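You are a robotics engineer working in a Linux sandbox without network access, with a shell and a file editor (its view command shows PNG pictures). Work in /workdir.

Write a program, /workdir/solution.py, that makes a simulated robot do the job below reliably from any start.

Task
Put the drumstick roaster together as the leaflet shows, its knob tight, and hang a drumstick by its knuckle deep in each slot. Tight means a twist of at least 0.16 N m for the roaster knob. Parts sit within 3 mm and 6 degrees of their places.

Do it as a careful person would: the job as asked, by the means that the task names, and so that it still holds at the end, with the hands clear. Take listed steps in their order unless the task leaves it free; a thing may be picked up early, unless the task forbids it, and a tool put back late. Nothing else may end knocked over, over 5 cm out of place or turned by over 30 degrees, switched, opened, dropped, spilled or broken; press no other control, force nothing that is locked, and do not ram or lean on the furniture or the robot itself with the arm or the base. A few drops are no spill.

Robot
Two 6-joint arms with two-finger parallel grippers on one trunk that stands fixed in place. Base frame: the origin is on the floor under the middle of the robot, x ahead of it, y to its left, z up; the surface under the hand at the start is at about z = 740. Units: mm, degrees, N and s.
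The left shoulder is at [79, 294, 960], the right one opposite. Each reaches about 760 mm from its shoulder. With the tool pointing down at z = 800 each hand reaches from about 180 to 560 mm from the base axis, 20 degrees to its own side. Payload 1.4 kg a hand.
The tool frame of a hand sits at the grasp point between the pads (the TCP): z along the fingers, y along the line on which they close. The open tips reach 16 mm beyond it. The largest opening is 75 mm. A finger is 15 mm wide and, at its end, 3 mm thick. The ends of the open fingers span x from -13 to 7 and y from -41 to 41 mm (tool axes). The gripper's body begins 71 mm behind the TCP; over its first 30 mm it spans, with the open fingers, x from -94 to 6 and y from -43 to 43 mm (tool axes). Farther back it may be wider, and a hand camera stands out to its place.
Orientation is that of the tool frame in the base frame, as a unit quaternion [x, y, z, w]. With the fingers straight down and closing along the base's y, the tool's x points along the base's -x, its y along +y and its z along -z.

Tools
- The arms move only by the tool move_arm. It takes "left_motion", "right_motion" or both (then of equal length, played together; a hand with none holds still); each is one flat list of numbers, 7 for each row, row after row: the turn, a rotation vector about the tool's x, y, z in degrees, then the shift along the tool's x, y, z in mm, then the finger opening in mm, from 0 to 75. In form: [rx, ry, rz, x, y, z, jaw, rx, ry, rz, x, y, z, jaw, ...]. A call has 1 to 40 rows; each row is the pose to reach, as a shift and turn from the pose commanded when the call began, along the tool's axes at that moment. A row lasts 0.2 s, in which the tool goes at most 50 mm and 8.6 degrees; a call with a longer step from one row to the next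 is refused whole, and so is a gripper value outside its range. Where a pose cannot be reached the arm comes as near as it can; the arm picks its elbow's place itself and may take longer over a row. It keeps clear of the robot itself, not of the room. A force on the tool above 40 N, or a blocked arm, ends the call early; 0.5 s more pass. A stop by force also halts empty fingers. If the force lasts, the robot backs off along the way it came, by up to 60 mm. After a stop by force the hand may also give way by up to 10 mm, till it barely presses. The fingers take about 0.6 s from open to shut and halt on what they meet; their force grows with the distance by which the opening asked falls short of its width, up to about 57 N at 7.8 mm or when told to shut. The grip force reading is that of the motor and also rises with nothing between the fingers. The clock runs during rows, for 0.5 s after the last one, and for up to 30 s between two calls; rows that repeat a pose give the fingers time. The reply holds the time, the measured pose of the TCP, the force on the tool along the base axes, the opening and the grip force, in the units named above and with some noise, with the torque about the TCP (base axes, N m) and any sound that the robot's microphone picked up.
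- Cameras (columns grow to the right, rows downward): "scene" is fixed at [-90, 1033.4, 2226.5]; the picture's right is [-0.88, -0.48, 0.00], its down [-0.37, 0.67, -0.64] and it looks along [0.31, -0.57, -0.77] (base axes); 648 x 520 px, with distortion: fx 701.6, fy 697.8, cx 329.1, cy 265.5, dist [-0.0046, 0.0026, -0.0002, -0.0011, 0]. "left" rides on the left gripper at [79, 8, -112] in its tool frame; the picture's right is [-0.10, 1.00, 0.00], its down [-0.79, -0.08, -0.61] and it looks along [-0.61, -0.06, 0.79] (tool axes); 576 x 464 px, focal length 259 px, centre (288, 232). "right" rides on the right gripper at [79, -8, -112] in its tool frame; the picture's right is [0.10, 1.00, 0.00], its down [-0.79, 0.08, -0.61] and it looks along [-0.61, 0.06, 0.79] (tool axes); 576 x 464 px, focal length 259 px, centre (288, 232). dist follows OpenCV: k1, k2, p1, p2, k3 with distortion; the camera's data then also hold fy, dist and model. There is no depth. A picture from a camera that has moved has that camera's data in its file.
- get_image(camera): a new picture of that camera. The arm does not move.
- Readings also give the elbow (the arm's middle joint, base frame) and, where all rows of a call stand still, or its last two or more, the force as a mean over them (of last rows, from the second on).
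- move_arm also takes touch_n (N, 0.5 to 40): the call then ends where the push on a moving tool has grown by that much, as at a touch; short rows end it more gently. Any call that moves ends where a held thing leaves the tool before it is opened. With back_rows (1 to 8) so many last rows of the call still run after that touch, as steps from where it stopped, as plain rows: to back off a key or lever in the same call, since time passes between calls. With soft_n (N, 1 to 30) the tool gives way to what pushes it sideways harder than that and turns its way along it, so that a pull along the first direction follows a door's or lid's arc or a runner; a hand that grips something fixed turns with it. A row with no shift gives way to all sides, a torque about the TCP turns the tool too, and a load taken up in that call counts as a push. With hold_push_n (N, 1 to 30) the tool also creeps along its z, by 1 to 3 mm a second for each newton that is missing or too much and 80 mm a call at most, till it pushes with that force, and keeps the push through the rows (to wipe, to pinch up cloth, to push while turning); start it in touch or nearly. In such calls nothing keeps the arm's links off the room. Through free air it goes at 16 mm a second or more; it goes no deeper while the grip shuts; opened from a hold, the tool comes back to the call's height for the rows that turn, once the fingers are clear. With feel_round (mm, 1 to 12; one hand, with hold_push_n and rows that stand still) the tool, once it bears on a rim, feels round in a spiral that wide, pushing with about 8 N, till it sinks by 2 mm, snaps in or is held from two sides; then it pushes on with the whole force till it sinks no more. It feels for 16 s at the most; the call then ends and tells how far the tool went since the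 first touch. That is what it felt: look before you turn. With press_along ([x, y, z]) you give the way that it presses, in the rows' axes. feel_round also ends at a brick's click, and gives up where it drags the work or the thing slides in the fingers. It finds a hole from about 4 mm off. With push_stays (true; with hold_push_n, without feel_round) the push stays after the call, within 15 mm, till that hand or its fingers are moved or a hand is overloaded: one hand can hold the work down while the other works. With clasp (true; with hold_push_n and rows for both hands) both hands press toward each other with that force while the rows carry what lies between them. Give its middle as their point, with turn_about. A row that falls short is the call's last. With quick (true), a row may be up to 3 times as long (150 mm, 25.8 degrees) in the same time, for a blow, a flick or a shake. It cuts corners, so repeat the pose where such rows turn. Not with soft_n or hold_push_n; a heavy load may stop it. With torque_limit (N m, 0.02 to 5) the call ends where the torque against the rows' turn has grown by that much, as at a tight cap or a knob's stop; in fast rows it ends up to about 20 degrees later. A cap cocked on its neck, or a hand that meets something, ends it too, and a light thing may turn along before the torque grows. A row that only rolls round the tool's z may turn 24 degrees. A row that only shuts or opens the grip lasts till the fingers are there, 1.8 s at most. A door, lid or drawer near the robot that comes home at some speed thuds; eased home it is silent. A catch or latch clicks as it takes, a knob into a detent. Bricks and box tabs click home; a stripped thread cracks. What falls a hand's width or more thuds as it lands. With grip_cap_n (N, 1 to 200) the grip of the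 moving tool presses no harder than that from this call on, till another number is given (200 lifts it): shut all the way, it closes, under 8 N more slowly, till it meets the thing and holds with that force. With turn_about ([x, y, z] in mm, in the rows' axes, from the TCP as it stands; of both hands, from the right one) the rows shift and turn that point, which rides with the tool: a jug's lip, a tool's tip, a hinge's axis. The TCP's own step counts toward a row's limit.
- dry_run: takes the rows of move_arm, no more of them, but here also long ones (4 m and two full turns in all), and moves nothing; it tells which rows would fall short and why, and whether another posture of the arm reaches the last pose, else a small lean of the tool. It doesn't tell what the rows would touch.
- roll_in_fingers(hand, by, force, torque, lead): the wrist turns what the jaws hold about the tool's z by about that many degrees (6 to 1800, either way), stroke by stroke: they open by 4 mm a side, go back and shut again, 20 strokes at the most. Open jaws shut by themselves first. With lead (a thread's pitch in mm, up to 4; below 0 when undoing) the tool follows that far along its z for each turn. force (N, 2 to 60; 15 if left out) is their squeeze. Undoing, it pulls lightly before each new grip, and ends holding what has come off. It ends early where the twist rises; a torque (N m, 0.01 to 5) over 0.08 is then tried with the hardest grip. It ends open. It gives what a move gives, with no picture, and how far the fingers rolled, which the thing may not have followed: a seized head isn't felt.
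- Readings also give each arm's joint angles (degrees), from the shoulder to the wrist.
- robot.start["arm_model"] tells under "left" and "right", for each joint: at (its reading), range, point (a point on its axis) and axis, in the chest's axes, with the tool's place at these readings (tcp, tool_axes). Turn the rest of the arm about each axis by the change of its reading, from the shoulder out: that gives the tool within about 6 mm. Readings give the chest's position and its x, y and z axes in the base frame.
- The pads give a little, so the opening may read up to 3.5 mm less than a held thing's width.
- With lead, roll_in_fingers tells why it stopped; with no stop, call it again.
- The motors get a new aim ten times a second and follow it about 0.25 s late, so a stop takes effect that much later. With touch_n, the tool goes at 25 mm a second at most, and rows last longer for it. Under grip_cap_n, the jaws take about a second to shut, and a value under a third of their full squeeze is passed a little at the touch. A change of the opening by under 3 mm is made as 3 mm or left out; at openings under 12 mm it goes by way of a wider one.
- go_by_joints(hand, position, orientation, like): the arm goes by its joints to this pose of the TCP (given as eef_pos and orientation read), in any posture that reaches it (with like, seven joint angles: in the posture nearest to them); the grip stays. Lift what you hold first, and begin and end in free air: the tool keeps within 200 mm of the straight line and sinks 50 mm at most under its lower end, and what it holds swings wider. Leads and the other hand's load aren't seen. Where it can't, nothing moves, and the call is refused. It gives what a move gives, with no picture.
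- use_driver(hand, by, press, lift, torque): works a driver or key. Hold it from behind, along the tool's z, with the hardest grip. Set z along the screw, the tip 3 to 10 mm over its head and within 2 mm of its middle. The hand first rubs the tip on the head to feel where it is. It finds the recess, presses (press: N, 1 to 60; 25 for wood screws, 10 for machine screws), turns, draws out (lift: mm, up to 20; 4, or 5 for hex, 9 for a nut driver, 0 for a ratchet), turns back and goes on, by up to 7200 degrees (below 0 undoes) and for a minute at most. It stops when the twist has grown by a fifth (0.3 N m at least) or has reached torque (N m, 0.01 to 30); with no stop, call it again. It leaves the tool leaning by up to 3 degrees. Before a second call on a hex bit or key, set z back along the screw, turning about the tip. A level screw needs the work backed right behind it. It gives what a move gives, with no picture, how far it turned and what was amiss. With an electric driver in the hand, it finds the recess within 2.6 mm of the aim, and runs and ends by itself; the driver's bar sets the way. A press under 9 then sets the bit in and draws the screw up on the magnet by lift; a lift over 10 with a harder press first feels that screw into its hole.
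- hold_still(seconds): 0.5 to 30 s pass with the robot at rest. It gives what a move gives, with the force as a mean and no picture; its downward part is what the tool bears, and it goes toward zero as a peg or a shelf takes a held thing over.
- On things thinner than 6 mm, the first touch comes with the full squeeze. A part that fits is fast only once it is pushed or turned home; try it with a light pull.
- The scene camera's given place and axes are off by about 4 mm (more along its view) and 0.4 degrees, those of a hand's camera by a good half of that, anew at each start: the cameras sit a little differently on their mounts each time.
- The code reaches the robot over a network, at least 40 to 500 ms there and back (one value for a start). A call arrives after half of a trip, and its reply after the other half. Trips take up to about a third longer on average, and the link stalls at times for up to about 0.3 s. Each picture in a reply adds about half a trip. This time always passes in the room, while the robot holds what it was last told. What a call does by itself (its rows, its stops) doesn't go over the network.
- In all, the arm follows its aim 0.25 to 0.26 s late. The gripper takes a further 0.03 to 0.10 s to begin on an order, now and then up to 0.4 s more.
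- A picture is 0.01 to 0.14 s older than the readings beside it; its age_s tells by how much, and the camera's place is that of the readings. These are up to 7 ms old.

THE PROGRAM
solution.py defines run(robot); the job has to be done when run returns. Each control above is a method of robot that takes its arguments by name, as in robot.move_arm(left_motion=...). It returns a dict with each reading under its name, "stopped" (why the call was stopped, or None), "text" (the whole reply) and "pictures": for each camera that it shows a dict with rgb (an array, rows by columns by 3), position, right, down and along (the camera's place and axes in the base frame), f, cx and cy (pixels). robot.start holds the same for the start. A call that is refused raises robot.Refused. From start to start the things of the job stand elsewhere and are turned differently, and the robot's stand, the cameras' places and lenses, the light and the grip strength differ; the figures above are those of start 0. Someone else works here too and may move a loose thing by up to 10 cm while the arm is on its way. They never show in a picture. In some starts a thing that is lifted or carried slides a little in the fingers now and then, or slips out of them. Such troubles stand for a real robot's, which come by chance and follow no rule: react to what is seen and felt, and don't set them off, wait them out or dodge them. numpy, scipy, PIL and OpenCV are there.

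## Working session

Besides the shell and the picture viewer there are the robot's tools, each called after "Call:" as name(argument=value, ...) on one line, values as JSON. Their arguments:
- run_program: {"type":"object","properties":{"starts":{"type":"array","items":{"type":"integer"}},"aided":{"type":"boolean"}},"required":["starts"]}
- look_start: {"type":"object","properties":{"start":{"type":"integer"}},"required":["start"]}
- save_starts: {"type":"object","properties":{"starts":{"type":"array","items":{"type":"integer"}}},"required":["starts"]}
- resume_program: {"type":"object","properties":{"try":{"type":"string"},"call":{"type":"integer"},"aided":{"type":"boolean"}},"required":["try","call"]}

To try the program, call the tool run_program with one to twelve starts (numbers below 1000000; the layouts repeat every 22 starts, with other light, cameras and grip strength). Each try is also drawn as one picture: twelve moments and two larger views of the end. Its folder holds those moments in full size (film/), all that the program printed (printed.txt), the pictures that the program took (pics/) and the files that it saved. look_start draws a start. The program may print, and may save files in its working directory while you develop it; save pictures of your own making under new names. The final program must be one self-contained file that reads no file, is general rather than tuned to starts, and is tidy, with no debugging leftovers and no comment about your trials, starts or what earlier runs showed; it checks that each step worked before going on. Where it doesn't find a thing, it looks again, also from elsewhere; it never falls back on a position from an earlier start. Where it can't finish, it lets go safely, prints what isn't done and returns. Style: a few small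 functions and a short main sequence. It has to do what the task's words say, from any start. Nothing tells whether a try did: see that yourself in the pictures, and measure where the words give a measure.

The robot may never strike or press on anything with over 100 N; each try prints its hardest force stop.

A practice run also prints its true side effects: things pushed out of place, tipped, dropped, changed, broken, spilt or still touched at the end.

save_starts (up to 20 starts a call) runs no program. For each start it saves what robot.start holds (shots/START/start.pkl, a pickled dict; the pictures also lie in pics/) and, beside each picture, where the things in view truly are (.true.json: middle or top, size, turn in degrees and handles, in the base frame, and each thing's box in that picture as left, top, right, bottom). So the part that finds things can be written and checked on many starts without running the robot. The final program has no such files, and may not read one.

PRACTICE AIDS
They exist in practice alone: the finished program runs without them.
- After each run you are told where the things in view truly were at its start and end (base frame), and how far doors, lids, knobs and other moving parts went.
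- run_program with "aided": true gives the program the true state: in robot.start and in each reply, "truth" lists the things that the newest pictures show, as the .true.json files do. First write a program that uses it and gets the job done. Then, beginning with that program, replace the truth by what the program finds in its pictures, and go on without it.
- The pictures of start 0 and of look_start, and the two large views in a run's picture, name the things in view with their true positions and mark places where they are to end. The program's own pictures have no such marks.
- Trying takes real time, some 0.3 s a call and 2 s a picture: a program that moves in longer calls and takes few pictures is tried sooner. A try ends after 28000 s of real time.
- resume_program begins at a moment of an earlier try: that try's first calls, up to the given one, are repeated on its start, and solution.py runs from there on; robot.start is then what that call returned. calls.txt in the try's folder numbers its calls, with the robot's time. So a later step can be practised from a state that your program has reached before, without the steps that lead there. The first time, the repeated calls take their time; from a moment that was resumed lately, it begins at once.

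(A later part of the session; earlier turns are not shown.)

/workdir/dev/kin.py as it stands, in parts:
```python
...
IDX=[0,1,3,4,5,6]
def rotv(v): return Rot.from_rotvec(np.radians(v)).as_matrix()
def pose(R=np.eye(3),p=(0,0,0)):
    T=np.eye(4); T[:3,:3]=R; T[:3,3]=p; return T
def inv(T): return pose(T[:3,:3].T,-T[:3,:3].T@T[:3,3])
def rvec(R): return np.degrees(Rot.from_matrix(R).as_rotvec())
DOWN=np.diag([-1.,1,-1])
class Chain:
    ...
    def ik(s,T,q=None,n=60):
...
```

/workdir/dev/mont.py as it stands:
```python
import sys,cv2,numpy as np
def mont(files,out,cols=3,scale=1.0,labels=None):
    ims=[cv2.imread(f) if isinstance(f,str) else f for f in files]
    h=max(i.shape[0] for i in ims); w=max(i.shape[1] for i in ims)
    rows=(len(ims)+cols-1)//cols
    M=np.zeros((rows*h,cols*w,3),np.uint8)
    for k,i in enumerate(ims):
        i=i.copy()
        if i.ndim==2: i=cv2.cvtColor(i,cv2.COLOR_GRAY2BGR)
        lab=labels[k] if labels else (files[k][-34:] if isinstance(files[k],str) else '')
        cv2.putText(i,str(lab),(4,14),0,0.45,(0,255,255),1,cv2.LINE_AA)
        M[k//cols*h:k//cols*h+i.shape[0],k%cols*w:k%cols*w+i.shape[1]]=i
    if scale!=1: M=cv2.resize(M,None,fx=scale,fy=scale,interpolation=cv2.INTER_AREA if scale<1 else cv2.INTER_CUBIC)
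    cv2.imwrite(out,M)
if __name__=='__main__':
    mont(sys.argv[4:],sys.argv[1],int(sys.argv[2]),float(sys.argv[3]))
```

View /workdir/viz/m1.png

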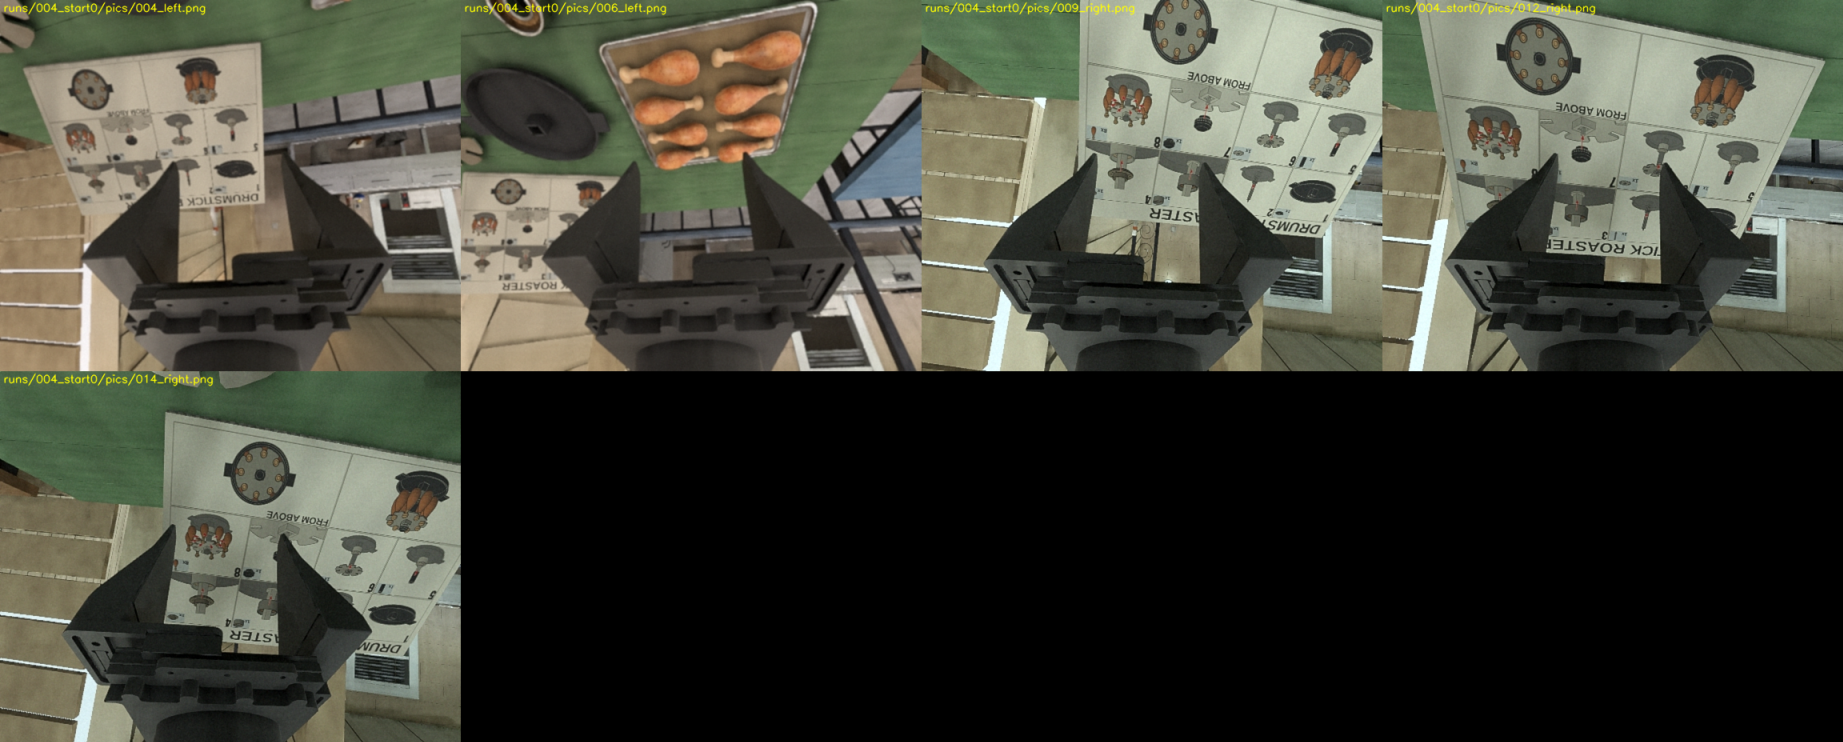

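```bash
cd /workdir && cat > dev/lib.py <<'E'
import sys,pickle,os,numpy as np,cv2
sys.path.insert(0,'/workdir/dev')
from kin import *
from scipy.spatial.transform import Slerp
np.set_printoptions(precision=2,suppress=True,linewidth=170)
def aim(pitch=0,yaw=0,roll=0): return rotv([0,0,yaw])@rotv([0,-pitch,0])@DOWN@rotv([0,0,roll])
def blend(A,B,t): return pose(A[:3,:3]@rotv(t*rvec(A[:3,:3].T@B[:3,:3])),A[:3,3]+t*(B[:3,3]-A[:3,3]))
LOG=[]
def save():
    pickle.dump(LOG,open('log.pkl','wb'))
class Arm:
    def __init__(s,robot,side):
        s.robot,s.side=robot,side; s.chain=Chain(robot.start,side) if 'arm_model' in robot.start else Chain(pickle.load(open('/workdir/shots/0/start.pkl','rb')),side)
        s.base=s.chain.pt[0]; s.note(robot.start); s.cmd=s.T.copy(); s.jaw=75
    def note(s,r):
        s.r=r; s.T=pose(Rot.from_quat(r[s.side+'_orientation']).as_matrix(),r[s.side+'_eef_pos']); s.q=np.array(r[s.side+'_joint angles'])[IDX]
        s.F=np.array(r[s.side+'_wrist_force']); s.width=r[s.side+'_grip_width']
    def rows(s,Ts,jaws=None,**k):
        I=inv(s.cmd); L=[]
        for i,T in enumerate(Ts):
            D=I@T; L+=[*rvec(D[:3,:3]),*D[:3,3],s.jaw if jaws is None else jaws[i]]
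        r=s.robot.move_arm(**{s.side+'_motion':[round(float(x),3) for x in L]},**k); s.note(r)
        s.cmd=s.T.copy() if r['stopped'] else Ts[-1].copy()
        if jaws is not None: s.jaw=jaws[-1]
        return r
    def go(s,*Ts,step=35,turn=7,hold=0,**k):
        L=[];A=s.cmd
        for B in Ts:
            n=int(max(1,np.ceil(np.linalg.norm(B[:3,3]-A[:3,3])/step),np.ceil(np.linalg.norm(rvec(A[:3,:3].T@B[:3,:3]))/turn)))
            L+=[blend(A,B,(i+1)/n) for i in range(n)]; A=B
        L+=[L[-1]]*hold
        for i in range(0,len(L),40):
            r=s.rows(L[i:i+40],**k)
            if r['stopped']: print('stopped',r['stopped']); break
        return r
    def grip(s,w,**k): return s.rows([s.cmd],[w],**k)
    def err(s): return np.r_[s.T[:3,3]-s.cmd[:3,3],rvec(s.T[:3,:3]@s.cmd[:3,:3].T)]
    def snap(s,tag='',cam=None):
        r=s.robot.get_image(camera=cam or s.side); p=r['pictures'][cam or s.side]
        LOG.append(dict(tag=tag,side=s.side,cam=cam or s.side,pic=p,T=s.T.copy(),q=s.q.copy(),cmd=s.cmd.copy(),truth=r.get('truth'),r={k:v for k,v in s.r.items() if k not in('pictures','truth')}))
        return p
    def yaw_to(s,p): return np.degrees(np.arctan2(p[1]-s.base[1],p[0]-s.base[0]))
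E
cat > dev/ml.py <<'E'
import sys,pickle,cv2,numpy as np
sys.path.insert(0,'/workdir/dev')
from mont import mont
# ml.py log out cols scale [idx list] [crop x0,y0,x1,y1] [flip]
L=pickle.load(open(sys.argv[1]+'/log.pkl','rb'))
idx=eval(sys.argv[5]) if len(sys.argv)>5 and sys.argv[5]!='-' else range(len(L))
ims=[L[i]['pic']['rgb'][:,:,::-1] for i in idx]
if len(sys.argv)>6 and sys.argv[6]!='-':
    x0,y0,x1,y1=eval(sys.argv[6]); ims=[i[y0:y1,x0:x1] for i in ims]
if len(sys.argv)>7 and 'f' in sys.argv[7]: ims=[i[::-1,::-1] for i in ims]
if len(sys.argv)>7 and 'g' in sys.argv[7]: ims=[(255*(i/255.)**0.55).astype(np.uint8) for i in ims]
sc=float(sys.argv[4])
ims=[cv2.resize(np.ascontiguousarray(i),None,fx=sc,fy=sc,interpolation=cv2.INTER_CUBIC if sc>1 else cv2.INTER_AREA) for i in ims]
mont(ims,sys.argv[2],int(sys.argv[3]),1,[f"{i} {L[i]['tag']}" for i in idx])
E
cat > solution.py <<'E'
import sys; sys.path.insert(0,'/workdir/dev')
from lib import *
def run(robot):
    a=Arm(robot,'right')
    c=np.array([785,-90,860.]); ex=np.array([-0.174,-0.985,0]); up=np.array([0.61*0.985,-0.61*0.174,0.79]); n=np.cross(ex,up)
    a.go(pose(aim(45,0),(500,-300,1020)))
    for u,v in [(150,130),(70,130),(0,130),(-70,130),(-70,80),(0,80),(70,80),(150,80),(150,20),(70,20),(0,20),(-70,20)]:
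        T=pose(aim(70,0),c+ex*u+up*v+n*50)
        print(u,v,T[:3,3],a.chain.ik(T,a.q))
        r=a.go(T); print(a.err(),r['text'].split('\n')[-1][:200]); a.snap(f'{u},{v}')
    save()
E
```

```text
(no output)
```

Call:
run_program(starts=[0])

```text
start 0: the program ran to its end; ended at 19 s after 25 calls; force stops 0; side effects: none; picture: runs/005_start0/film.png
truly, at the start (base frame, mm): roaster pan middle [536.0, 16.0, 758.0], turned -94.0 degrees; roaster post middle [503.0, -395.0, 830.0], turned 95.0 degrees; smoke cup middle [365.0, 111.0, 756.0], turned 54.0 degrees; smoke cup lid middle [415.0, -439.0, 750.0], turned 142.0 degrees; spacer tube middle [362.0, -116.0, 775.0], turned -149.0 degrees; slotted wheel middle [550.0, -230.0, 761.0], turned -90.0 degrees; chicken drumstick middle [443.0, 401.0, 762.0], turned 163.0 degrees; chicken drumstick middle [509.0, 407.0, 762.0], turned -14.0 degrees; chicken drumstick middle [576.0, 413.0, 762.0], turned 159.0 degrees; chicken drumstick middle [643.0, 418.0, 762.0], turned -14.0 degrees; chicken drumstick middle [455.0, 259.0, 762.0], turned 164.0 degrees; chicken drumstick middle [522.0, 265.0, 762.0], turned -20.0 degrees; chicken drumstick middle [589.0, 271.0, 762.0], turned 167.0 degrees; chicken drumstick middle [655.0, 277.0, 762.0], turned -18.0 degrees; roaster knob middle [421.0, -210.0, 753.0], turned -64.0 degrees; sheet pan middle [549.0, 339.0, 746.0], turned -85.0 degrees
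truly, at the end (base frame, mm): roaster pan middle [536.0, 16.0, 758.0], turned -94.0 degrees; roaster post middle [492.0, -295.0, 764.0], turned 25.0 degrees; smoke cup middle [365.0, 111.0, 756.0], turned 54.0 degrees; smoke cup lid middle [415.0, -439.0, 750.0], turned 142.0 degrees; spacer tube middle [362.0, -116.0, 775.0], turned -149.0 degrees; slotted wheel middle [550.0, -230.0, 761.0], turned -91.0 degrees; chicken drumstick middle [443.0, 401.0, 762.0], turned 163.0 degrees; chicken drumstick middle [509.0, 407.0, 762.0], turned -14.0 degrees; chicken drumstick middle [576.0, 413.0, 762.0], turned 159.0 degrees; chicken drumstick middle [643.0, 418.0, 762.0], turned -14.0 degrees; chicken drumstick middle [455.0, 259.0, 762.0], turned 164.0 degrees; chicken drumstick middle [522.0, 265.0, 762.0], turned -20.0 degrees; chicken drumstick middle [589.0, 271.0, 762.0], turned 167.0 degrees; chicken drumstick middle [655.0, 277.0, 762.0], turned -18.0 degrees; roaster knob middle [421.0, -210.0, 753.0], turned -64.0 degrees; leaflet middle [805.0, -94.0, 873.0], turned -100.0 degrees
51,   4.17]), np.float64(42.67854025632555))
[-37.52 -73.72  -0.12  -0.2    1.35   0.28] chest axes: [[1.0, 0.0, 0.0], [0.0, 1.0, 0.0], [0.0, 0.0, 1.0]]
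0 130 [824.2  -96.93 993.22] (array([ 18.01,  70.73,  22.  ,  16.95, 106.64,   6.07]), np.float64(70.2995799115079))
[ -51.   -139.47    7.68   -0.2     0.78    0.28] chest axes: [[1.0, 0.0, 0.0], [0.0, 1.0, 0.0], [0.0, 0.0, 1.0]]
-70 130 [836.38 -27.98 993.22] (array([ 23.07,  71.69,  22.  ,  16.04, 111.15,   7.77]), np.float64(103.51126915332033))
[ -61.48 -204.32   12.58   -0.1    -0.05    0.35] chest axes: [[1.0, 0.0, 0.0], [0.0, 1.0, 0.0], [0.0, 0.0, 1.0]]
-70 80 [806.34 -22.67 953.72] (array([ 24.56,  74.62,  22.  ,  13.92, 112.64,   8.52]), np.float64(71.87574592046155))
[ -65.64 -203.53  -16.12   -0.58    3.26    0.43] chest axes: [[1.0, 0.0, 0.0], [0.0, 1.0, 0.0], [0.0, 0.0, 1.0]]
0 80 [794.16 -91.62 953.72] (array([ 19.34,  73.76,  22.  ,  14.71, 107.99,   6.7 ]), np.float64(36.8550627813405))
[ -64.66 -200.98  -11.42   -0.03    2.68   -0.16] chest axes: [[1.0, 0.0, 0.0], [0.0, 1.0, 0.0], [0.0, 0.0, 1.0]]
70 80 [ 781.98 -160.57  953.72] (array([ 13.5 ,  75.59,  16.44,  18.39, 102.66,   4.68]), np.float64(34.513887890056104))
[ -66.38 -202.53  -11.12    0.13    2.59   -0.19] chest axes: [[1.0, 0.0, 0.0], [0.0, 1.0, 0.0], [0.0, 0.0, 1.0]]
150 80 [ 768.06 -239.37  953.72] (array([ 6.11, 60.05, 46.99,  3.06, 95.74,  2.09]), np.float64(0.0007805447576915003))
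[ -66.36 -204.53   -3.62    0.1     1.92   -0.35] chest axes: [[1.0, 0.0, 0.0], [0.0, 1.0, 0.0], [0.0, 0.0, 1.0]]
150 20 [ 732.01 -233.    906.32] (array([  7.2 ,  52.66,  72.02, -14.54,  96.77,   2.47]), np.float64(0.00045135215830498265))
[ -67.31 -200.4    -8.32    0.39    2.68   -0.15] chest axes: [[1.0, 0.0, 0.0], [0.0, 1.0, 0.0], [0.0, 0.0, 1.0]]
70 20 [ 745.93 -154.2   906.32] (array([ 14.99,  60.4 ,  57.06,  -6.82, 104.07,   5.23]), np.float64(0.0004899398307952055))
[ -67.83 -201.6    -8.62   -0.1     2.75    0.35] chest axes: [[1.0, 0.0, 0.0], [0.0, 1.0, 0.0], [0.0, 0.0, 1.0]]
0 20 [758.11 -85.25 906.32] (array([ 21.09,  75.58,  26.87,   8.84, 109.77,   7.51]), np.float64(0.025083720263666478))
[ -64.71 -201.15    8.78   -0.26    0.52    0.38] chest axes: [[1.0, 0.0, 0.0], [0.0, 1.0, 0.0], [0.0, 0.0, 1.0]]
-70 20 [770.29 -16.3  906.32] (array([ 26.45,  84.85,   9.3 ,  17.24, 114.51,   9.43]), np.float64(38.081846223942456))
[ -66.99 -201.8     5.88   -0.26    0.78    0.38] chest axes: [[1.0, 0.0, 0.0], [0.0, 1.0, 0.0], [0.0, 0.0, 1.0]]
```

```bash
cd /workdir && python3 dev/ml.py runs/005_start0 viz/m1.png 4 0.8 - - f
```

```text
(no output)
```

View /workdir/viz/m1.png

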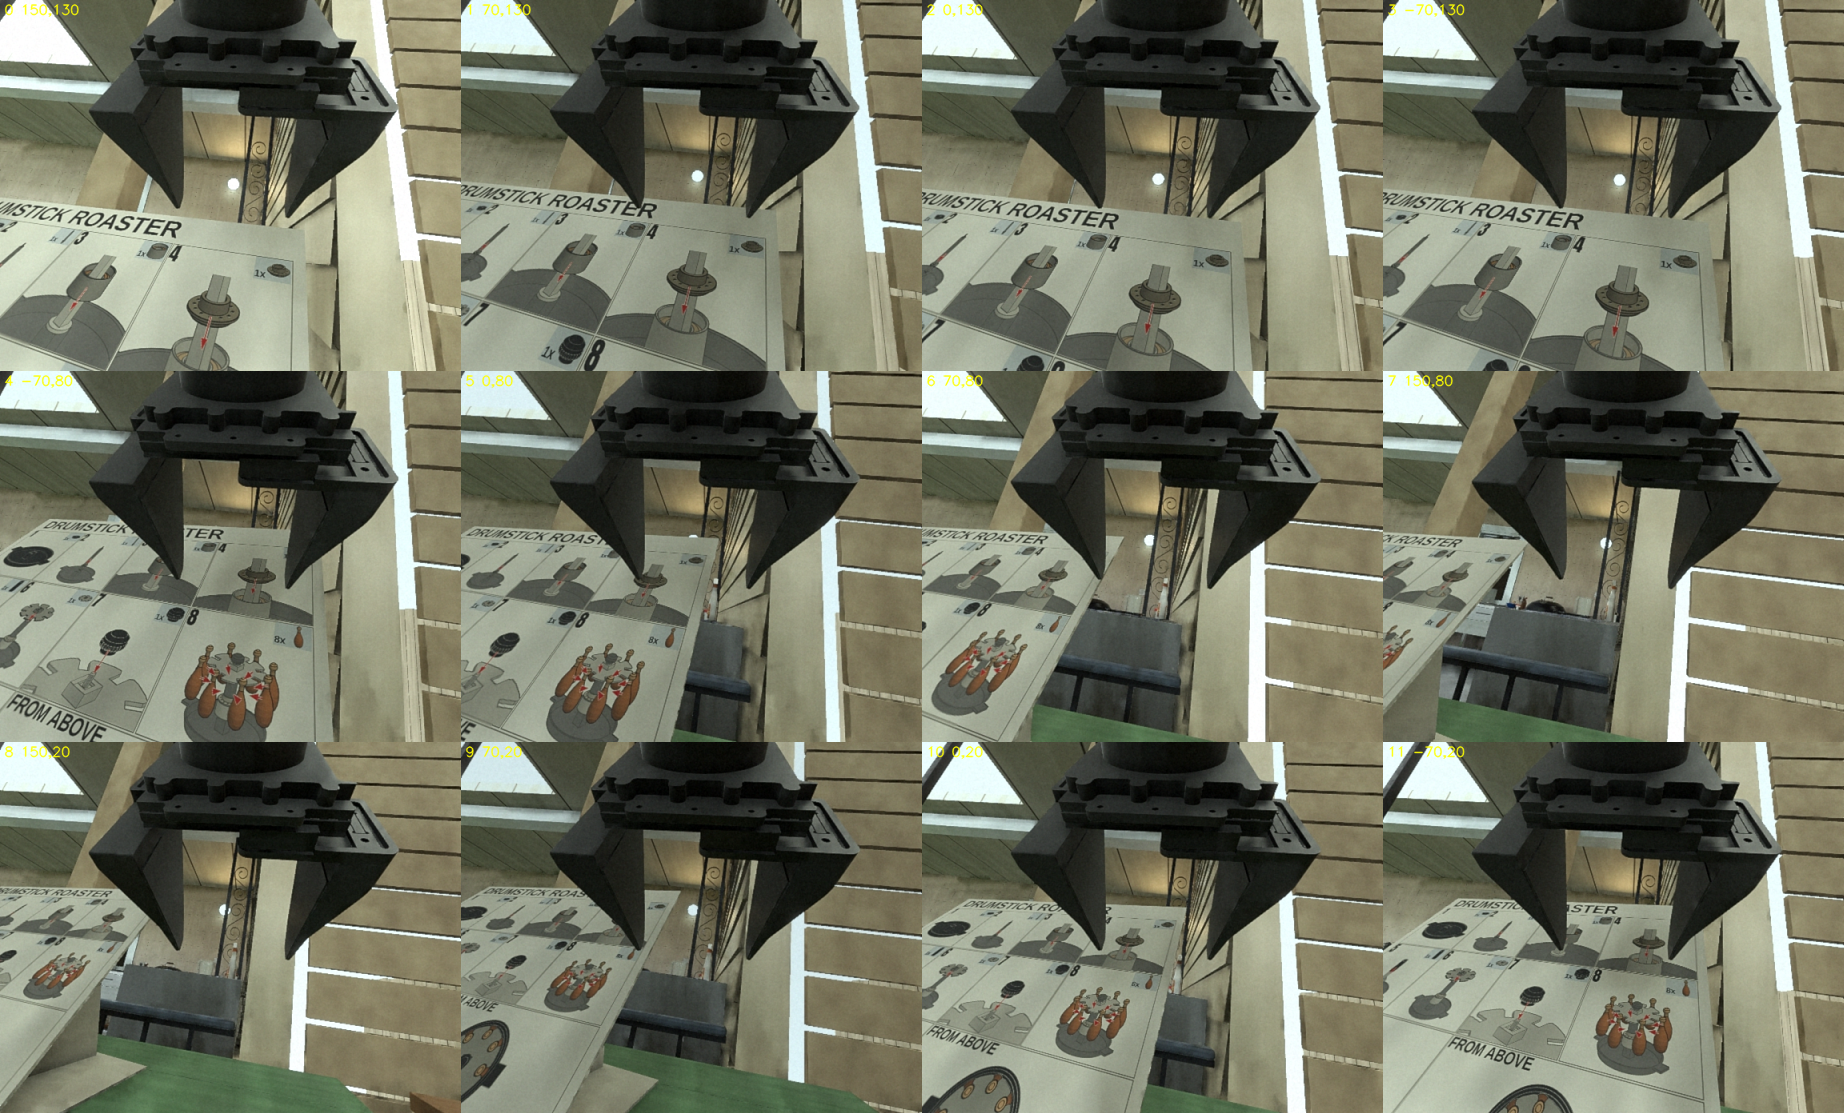

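```bash
cd /workdir && python3 - <<'E'
import pickle,cv2,numpy as np,sys
sys.path.insert(0,'dev')
from mont import mont
L=pickle.load(open('runs/005_start0/log.pkl','rb'))
f=lambda i:np.ascontiguousarray(L[i]['pic']['rgb'][::-1,::-1,::-1])
g=lambda n:np.ascontiguousarray(cv2.imread(f'runs/004_start0/pics/{n}.png')[::-1,::-1])
up=lambda a,s:cv2.resize(a,None,fx=s,fy=s,interpolation=cv2.INTER_CUBIC)
mont([up(f(1)[264:464,30:400],2.5),up(f(4)[264:464,20:390],2.5),up(g('009_right')[230:430,10:380],2.5),up(g('012_right')[264:464,40:410],2.5)],'viz/m1.png',2)
E
```

```text
(no output)
```

View /workdir/viz/m1.png

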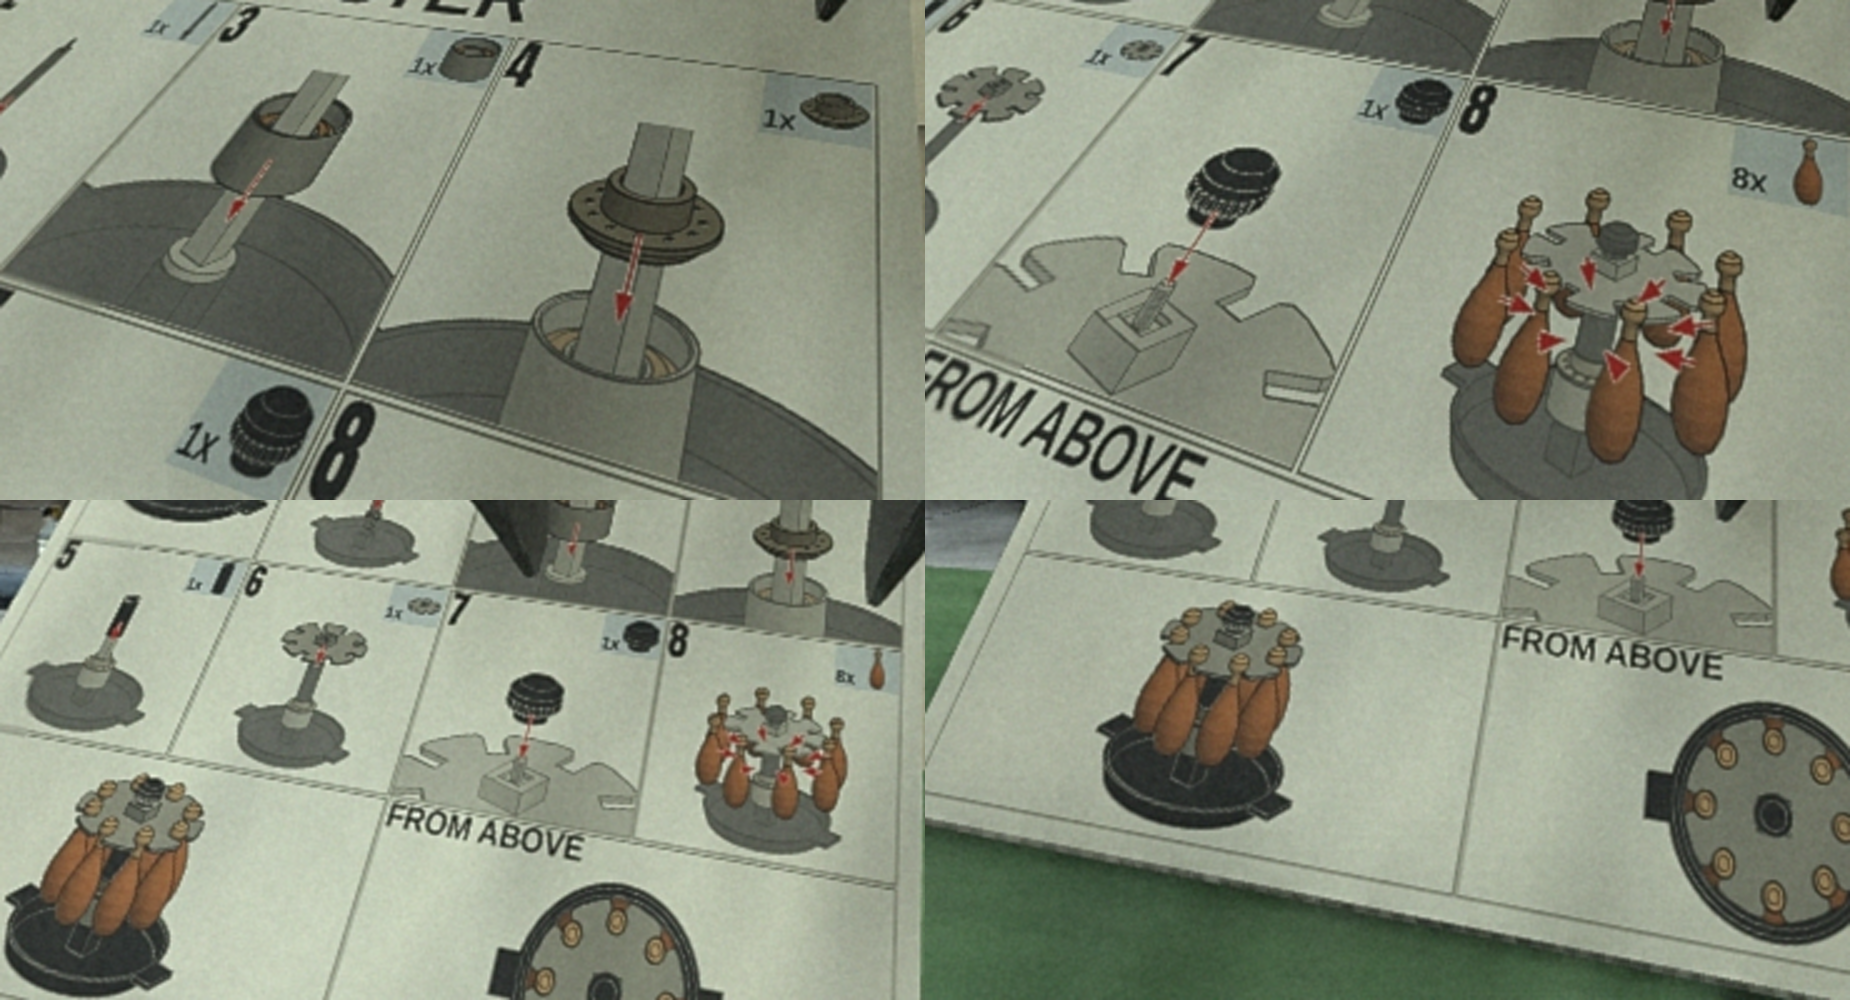

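```bash
cd /workdir && cat > solution.py <<'E'
import sys; sys.path.insert(0,'/workdir/dev')
from lib import *
def run(robot):
    rng=np.random.default_rng(1)
    A={s:Arm(robot,s) for s in ('left','right')}
    A['left'].snap('scene','scene')
    A['left'].go(pose(aim(10,40),(250,520,1000)))
    for side in ('right','left'):
        a=A[side]; sg=1 if side=='left' else -1
        a.snap('start')
        n=0
        while n<26:
            p=np.array([rng.uniform(260,620),sg*rng.uniform(-80,520),rng.uniform(975,1060) if side=='right' else rng.uniform(860,1040)])
            if side=='left' and p[1]<-20: continue
            T=pose(aim(rng.uniform(-10,50),a.yaw_to(p)+rng.uniform(-35,35),rng.uniform(-50,50))@rotv([rng.uniform(-15,15),0,0]),p)
            q=a.q; ok=True
            for t in np.linspace(0.2,1,5):
                q,e=a.chain.ik(blend(a.cmd,T,t),q)
                if e>0.5 or np.min(np.minimum(q-a.chain.lim[:,0],a.chain.lim[:,1]-q))<5 or q[2]<25: ok=False;break
            if not ok: continue
            r=a.go(T); n+=1
            print(side,a.q,a.err(),a.F,[l for l in r['text'].split('\n') if ':' not in l[:45] or 'short' in l]); a.snap(side)
        a.go(pose(aim(10,sg*40),(250,sg*520,1000)))
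    a.snap('scene','scene')
    save()
E
```

```text
(no output)
```

Call:
run_program(starts=[0,7])

```text
start 0: the program ran to its end; ended at 144 s after 111 calls; force stops 0; side effects: none; picture: runs/006_start0/film.png
truly, at the start (base frame, mm): roaster pan middle [536.0, 16.0, 758.0], turned -94.0 degrees; roaster post middle [503.0, -395.0, 830.0], turned 95.0 degrees; smoke cup middle [365.0, 111.0, 756.0], turned 54.0 degrees; smoke cup lid middle [415.0, -439.0, 750.0], turned 142.0 degrees; spacer tube middle [362.0, -116.0, 775.0], turned -149.0 degrees; slotted wheel middle [550.0, -230.0, 761.0], turned -90.0 degrees; chicken drumstick middle [443.0, 401.0, 762.0], turned 163.0 degrees; chicken drumstick middle [509.0, 407.0, 762.0], turned -14.0 degrees; chicken drumstick middle [576.0, 413.0, 762.0], turned 159.0 degrees; chicken drumstick middle [643.0, 418.0, 762.0], turned -14.0 degrees; chicken drumstick middle [455.0, 259.0, 762.0], turned 164.0 degrees; chicken drumstick middle [522.0, 265.0, 762.0], turned -20.0 degrees; chicken drumstick middle [589.0, 271.0, 762.0], turned 167.0 degrees; chicken drumstick middle [655.0, 277.0, 762.0], turned -18.0 degrees; roaster knob middle [421.0, -210.0, 753.0], turned -64.0 degrees; sheet pan middle [549.0, 339.0, 746.0], turned -85.0 degrees
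truly, at the end (base frame, mm): roaster pan middle [536.0, 16.0, 758.0], turned -94.0 degrees; roaster post middle [503.0, -395.0, 830.0], turned 95.0 degrees; smoke cup middle [365.0, 111.0, 756.0], turned 54.0 degrees; smoke cup lid middle [415.0, -439.0, 750.0], turned 142.0 degrees; spacer tube middle [362.0, -116.0, 775.0], turned -149.0 degrees; slotted wheel middle [550.0, -230.0, 761.0], turned -90.0 degrees; chicken drumstick middle [443.0, 401.0, 762.0], turned 163.0 degrees; chicken drumstick middle [509.0, 407.0, 762.0], turned -14.0 degrees; chicken drumstick middle [576.0, 413.0, 762.0], turned 159.0 degrees; chicken drumstick middle [643.0, 418.0, 762.0], turned -14.0 degrees; chicken drumstick middle [455.0, 259.0, 762.0], turned 164.0 degrees; chicken drumstick middle [522.0, 265.0, 762.0], turned -20.0 degrees; chicken drumstick middle [589.0, 271.0, 762.0], turned 167.0 degrees; chicken drumstick middle [655.0, 277.0, 762.0], turned -18.0 degrees; roaster knob middle [421.0, -210.0, 753.0], turned -64.0 degrees; post holder middle [560.0, -382.0, 759.0], turned -83.0 degrees
 allow a turn about the tool's z of: [100.0, -140.0]"]
left [ 3.1 23.6 86.6 70.7 79.3  6.9] [-0.71  0.31  0.72  0.39 -0.29 -0.39] [-1.9  0.3 -0.1] ["left joints allow a turn about the tool's z of: [130.0, -110.0]"]
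left [-35.   -7.5 116.6  24.9  74.  -15.5] [ 0.61  1.06 -3.04 -0.26  0.55  0.36] [1.7 0.7 0.5] ["left joints allow a turn about the tool's z of: [100.0, -140.0]"]
left [22.5 36.8 80.6 39.5 77.6 15.3] [ 0.6   3.97  1.91  0.21 -0.87  0.06] [-2.2  1.4 -1.3] ["left joints allow a turn about the tool's z of: [140.0, -100.0]"]
left [21.9 24.  72.3 68.1 69.8 -1.5] [ 1.34 -0.59 -6.4   0.51  0.4   0.31] [ 0.1 -0.7  0.2] ["left joints allow a turn about the tool's z of: [120.0, -120.0]"]
left [-4.6 45.9 59.1 44.6 75.8 -2.7] [-2.23 -3.14  1.92 -0.29  0.04 -0.55] [-5.2  0.  -1. ] ["left joints allow a turn about the tool's z of: [110.0, -120.0]"]
left [-43.3  -9.4 117.9  33.9  67.8 -46.8] [ 2.4   1.29  0.04  0.33 -0.    0.1 ] [1.1 0.2 0.3] ["left joints allow a turn about the tool's z of: [70.0, -170.0]"]
left [-10.6  10.3 107.8  42.   81.9  -7.9] [-0.71  2.55  2.1   0.04 -0.35  0.05] [0.  0.2 0.3] ["left joints allow a turn about the tool's z of: [110.0, -130.0]"]
left [ 41.1   7.5 106.1  48.9  94.7   7.1] [-0.54  0.89  0.93 -0.37  0.09  0.06] [-1.3  0.9 -0.1] ["left joints allow a turn about the tool's z of: [130.0, -110.0]"]
left [ -0.4  -5.6 115.8  58.7 107.8   3.7] [-1.17  0.27 -3.28 -0.42  0.22 -0.08] [ 0.8 -1.2 -0.5] ["left joints allow a turn about the tool's z of: [130.0, -120.0]"]
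left [-39.7  -7.4 137.3  16.4  77.   -2.9] [-1.17  0.08  1.29  0.22  0.05 -0.43] [ 0.  -0.5  1.3] ["left joints allow a turn about the tool's z of: [120.0, -130.0]"]
left [ 10.8  23.1  99.1  21.1  62.8 -40.1] [-0.68  4.42  3.19 -0.24 -0.39  0.93] [-2.7  0.8  0.5] ["left joints allow a turn about the tool's z of: [70.0, -160.0]"]
left [-10.   24.1  76.5  46.8  69.1 -30.7] [ 0.5  -1.05  4.62 -0.04 -1.02 -0.53] [ 0.1 -0.4  0. ] ["left joints allow a turn about the tool's z of: [90.0, -150.0]"]
left [28.8 40.9 74.6 66.2 96.3 64.7] [ 1.37  3.05  1.13 -0.18 -0.25 -0.06] [-1.5  2.1  0.4] ["left joints allow a turn about the tool's z of: [190.0, -50.0]"]
left [  0.8  -9.3 132.1  22.8  62.6 -31.4] [ 3.25  0.29 -0.15  0.   -0.15  0.24] [ 0.9 -0.1  0.2] ["left joints allow a turn about the tool's z of: [90.0, -160.0]"]
left [ -9.7  47.8  62.5  38.9 113.2  23.2] [ 0.24 -2.39  3.51 -0.17 -0.34 -0.67] [-4.8 -0.7 -0.1] ["left joints allow a turn about the tool's z of: [140.0, -90.0]"]

start 7: the program ran to its end; ended at 172 s after 111 calls; force stops 0; side effects: none; picture: runs/006_start7/film.png
truly, at the start (base frame, mm): roaster pan middle [470.0, -80.0, 758.0], turned -90.0 degrees; roaster post middle [284.0, -375.0, 830.0], turned 107.0 degrees; smoke cup middle [299.0, -292.0, 756.0], turned 109.0 degrees; smoke cup lid middle [323.0, -556.0, 750.0], turned 93.0 degrees; spacer tube middle [293.0, -466.0, 775.0], turned 71.0 degrees; slotted wheel middle [469.0, -315.0, 761.0], turned 95.0 degrees; chicken drumstick middle [340.0, 328.0, 762.0], turned 159.0 degrees; chicken drumstick middle [407.0, 329.0, 762.0], turned -18.0 degrees; chicken drumstick middle [474.0, 330.0, 762.0], turned 155.0 degrees; chicken drumstick middle [541.0, 331.0,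 762.0], turned -19.0 degrees; chicken drumstick middle [342.0, 186.0, 762.0], turned 160.0 degrees; chicken drumstick middle [409.0, 187.0, 762.0], turned -25.0 degrees; chicken drumstick middle [476.0, 188.0, 762.0], turned 163.0 degrees; chicken drumstick middle [543.0, 189.0, 762.0], turned -23.0 degrees; roaster knob middle [430.0, -561.0, 753.0], turned -76.0 degrees; sheet pan middle [442.0, 259.0, 746.0], turned -89.0 degrees
truly, at the end (base frame, mm): roaster pan middle [470.0, -80.0, 758.0], turned -90.0 degrees; roaster post middle [284.0, -375.0, 830.0], turned 107.0 degrees; smoke cup middle [299.0, -292.0, 756.0], turned 109.0 degrees; smoke cup lid middle [323.0, -556.0, 750.0], turned 93.0 degrees; spacer tube middle [293.0, -466.0, 775.0], turned 71.0 degrees; slotted wheel middle [469.0, -315.0, 761.0], turned 95.0 degrees; chicken drumstick middle [340.0, 328.0, 762.0], turned 159.0 degrees; chicken drumstick middle [407.0, 329.0, 762.0], turned -18.0 degrees; chicken drumstick middle [474.0, 330.0, 762.0], turned 155.0 degrees; chicken drumstick middle [541.0, 331.0, 762.0], turned -19.0 degrees; chicken drumstick middle [342.0, 186.0, 762.0], turned 160.0 degrees; chicken drumstick middle [409.0, 187.0, 762.0], turned -25.0 degrees; chicken drumstick middle [476.0, 188.0, 762.0], turned 163.0 degrees; chicken drumstick middle [543.0, 189.0, 762.0], turned -23.0 degrees; roaster knob middle [430.0, -561.0, 753.0], turned -76.0 degrees; post holder middle [520.0, -470.0, 759.0], turned -90.0 degrees
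allow a turn about the tool's z of: [100.0, -140.0]"]
left [22.7 36.9 80.2 40.  77.5 15.4] [-0.    2.67  3.11  0.23 -0.65  0.05] [-3.3  1.6 -0.1] ["left joints allow a turn about the tool's z of: [140.0, -100.0]"]
left [22.  23.9 72.6 68.3 69.7 -1.5] [-0.76  0.01 -7.1   0.61  0.74  0.3 ] [-0.7 -0.3 -0.9] ["left joints allow a turn about the tool's z of: [120.0, -120.0]"]
left [-4.7 46.  58.9 44.8 75.7 -3. ] [-1.73 -2.04  2.42 -0.12 -0.1  -0.7 ] [ 0.1  0.  -0.7] ["left joints allow a turn about the tool's z of: [110.0, -120.0]"]
left [-43.5  -9.2 117.6  34.4  67.7 -46.6] [ 1.3   1.69 -0.16 -0.04  0.12  0.47] [1.1 1.3 1.8] ["left joints allow a turn about the tool's z of: [70.0, -170.0]"]
left [-10.4  10.3 108.   41.9  81.9  -7.7] [-1.11  1.35  0.7  -0.07 -0.24  0.06] [-0.6  0.7  0. ] ["left joints allow a turn about the tool's z of: [110.0, -130.0]"]
left [ 41.3   7.5 106.2  48.9  94.6   7.1] [-1.54  0.39 -0.07 -0.3   0.19 -0.11] [-3.   1.4 -0.9] ["left joints allow a turn about the tool's z of: [130.0, -110.0]"]
left [  0.   -5.5 115.5  59.  107.8   4. ] [-0.57 -1.53 -2.08 -0.41  0.24 -0.16] [ 0.   0.3 -1.4] ["left joints allow a turn about the tool's z of: [130.0, -120.0]"]
left [-39.4  -7.2 136.7  16.7  77.6  -2.4] [1.03 0.48 2.79 0.39 0.21 0.03] [-0.6 -1.6  1.2] ["left joints allow a turn about the tool's z of: [120.0, -120.0]"]
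left [ 11.   23.5  98.6  21.3  62.6 -40.2] [-0.08  2.12  2.39 -0.18 -0.33  0.57] [-2.4  1.  -0.4] ["left joints allow a turn about the tool's z of: [70.0, -160.0]"]
left [ -9.8  23.9  77.6  46.3  69.3 -30.6] [-1.5  -1.95  0.12  0.03 -0.56 -0.41] [-3.5 -0.2 -1.7] ["left joints allow a turn about the tool's z of: [90.0, -150.0]"]
left [29.1 40.9 74.6 66.3 96.6 64.9] [ 0.47  2.55  1.73  0.07 -0.29 -0.13] [-1.4  1.5 -0.4] ["left joints allow a turn about the tool's z of: [190.0, -50.0]"]
left [  1.1  -9.5 132.3  22.8  62.8 -31.2] [ 2.45 -0.81 -0.05  0.14 -0.21  0.22] [ 2.  -0.4  0.4] ["left joints allow a turn about the tool's z of: [90.0, -160.0]"]
left [ -9.6  47.8  62.5  38.8 113.2  23.4] [ 0.84 -3.39  3.11 -0.23 -0.48 -0.7 ] [-4.2 -0.7 -0.4] ["left joints allow a turn about the tool's z of: [140.0, -90.0]"]
left [ -8.7   2.1 126.6  39.9  92.  -34.7] [ 2.03  1.62  0.78  0.05 -0.24  0.72] [0.  0.6 0.2] ["left joints allow a turn about the tool's z of: [80.0, -160.0]"]
left [ 33.8 -17.  136.5  29.2  82.  -30.5] [ 0.01  1.83 -0.93  0.31  0.32  0.05] [-0.2  0.2  0.3] ["left joints allow a turn about the tool's z of: [90.0, -160.0]"]
```

```bash
cd /workdir && python3 dev/ml.py runs/006_start0 viz/m1.png 4 0.8 "[2,3,4,5,6,7,8,9,30,31,32,33]"
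```

```text
(no output)
```

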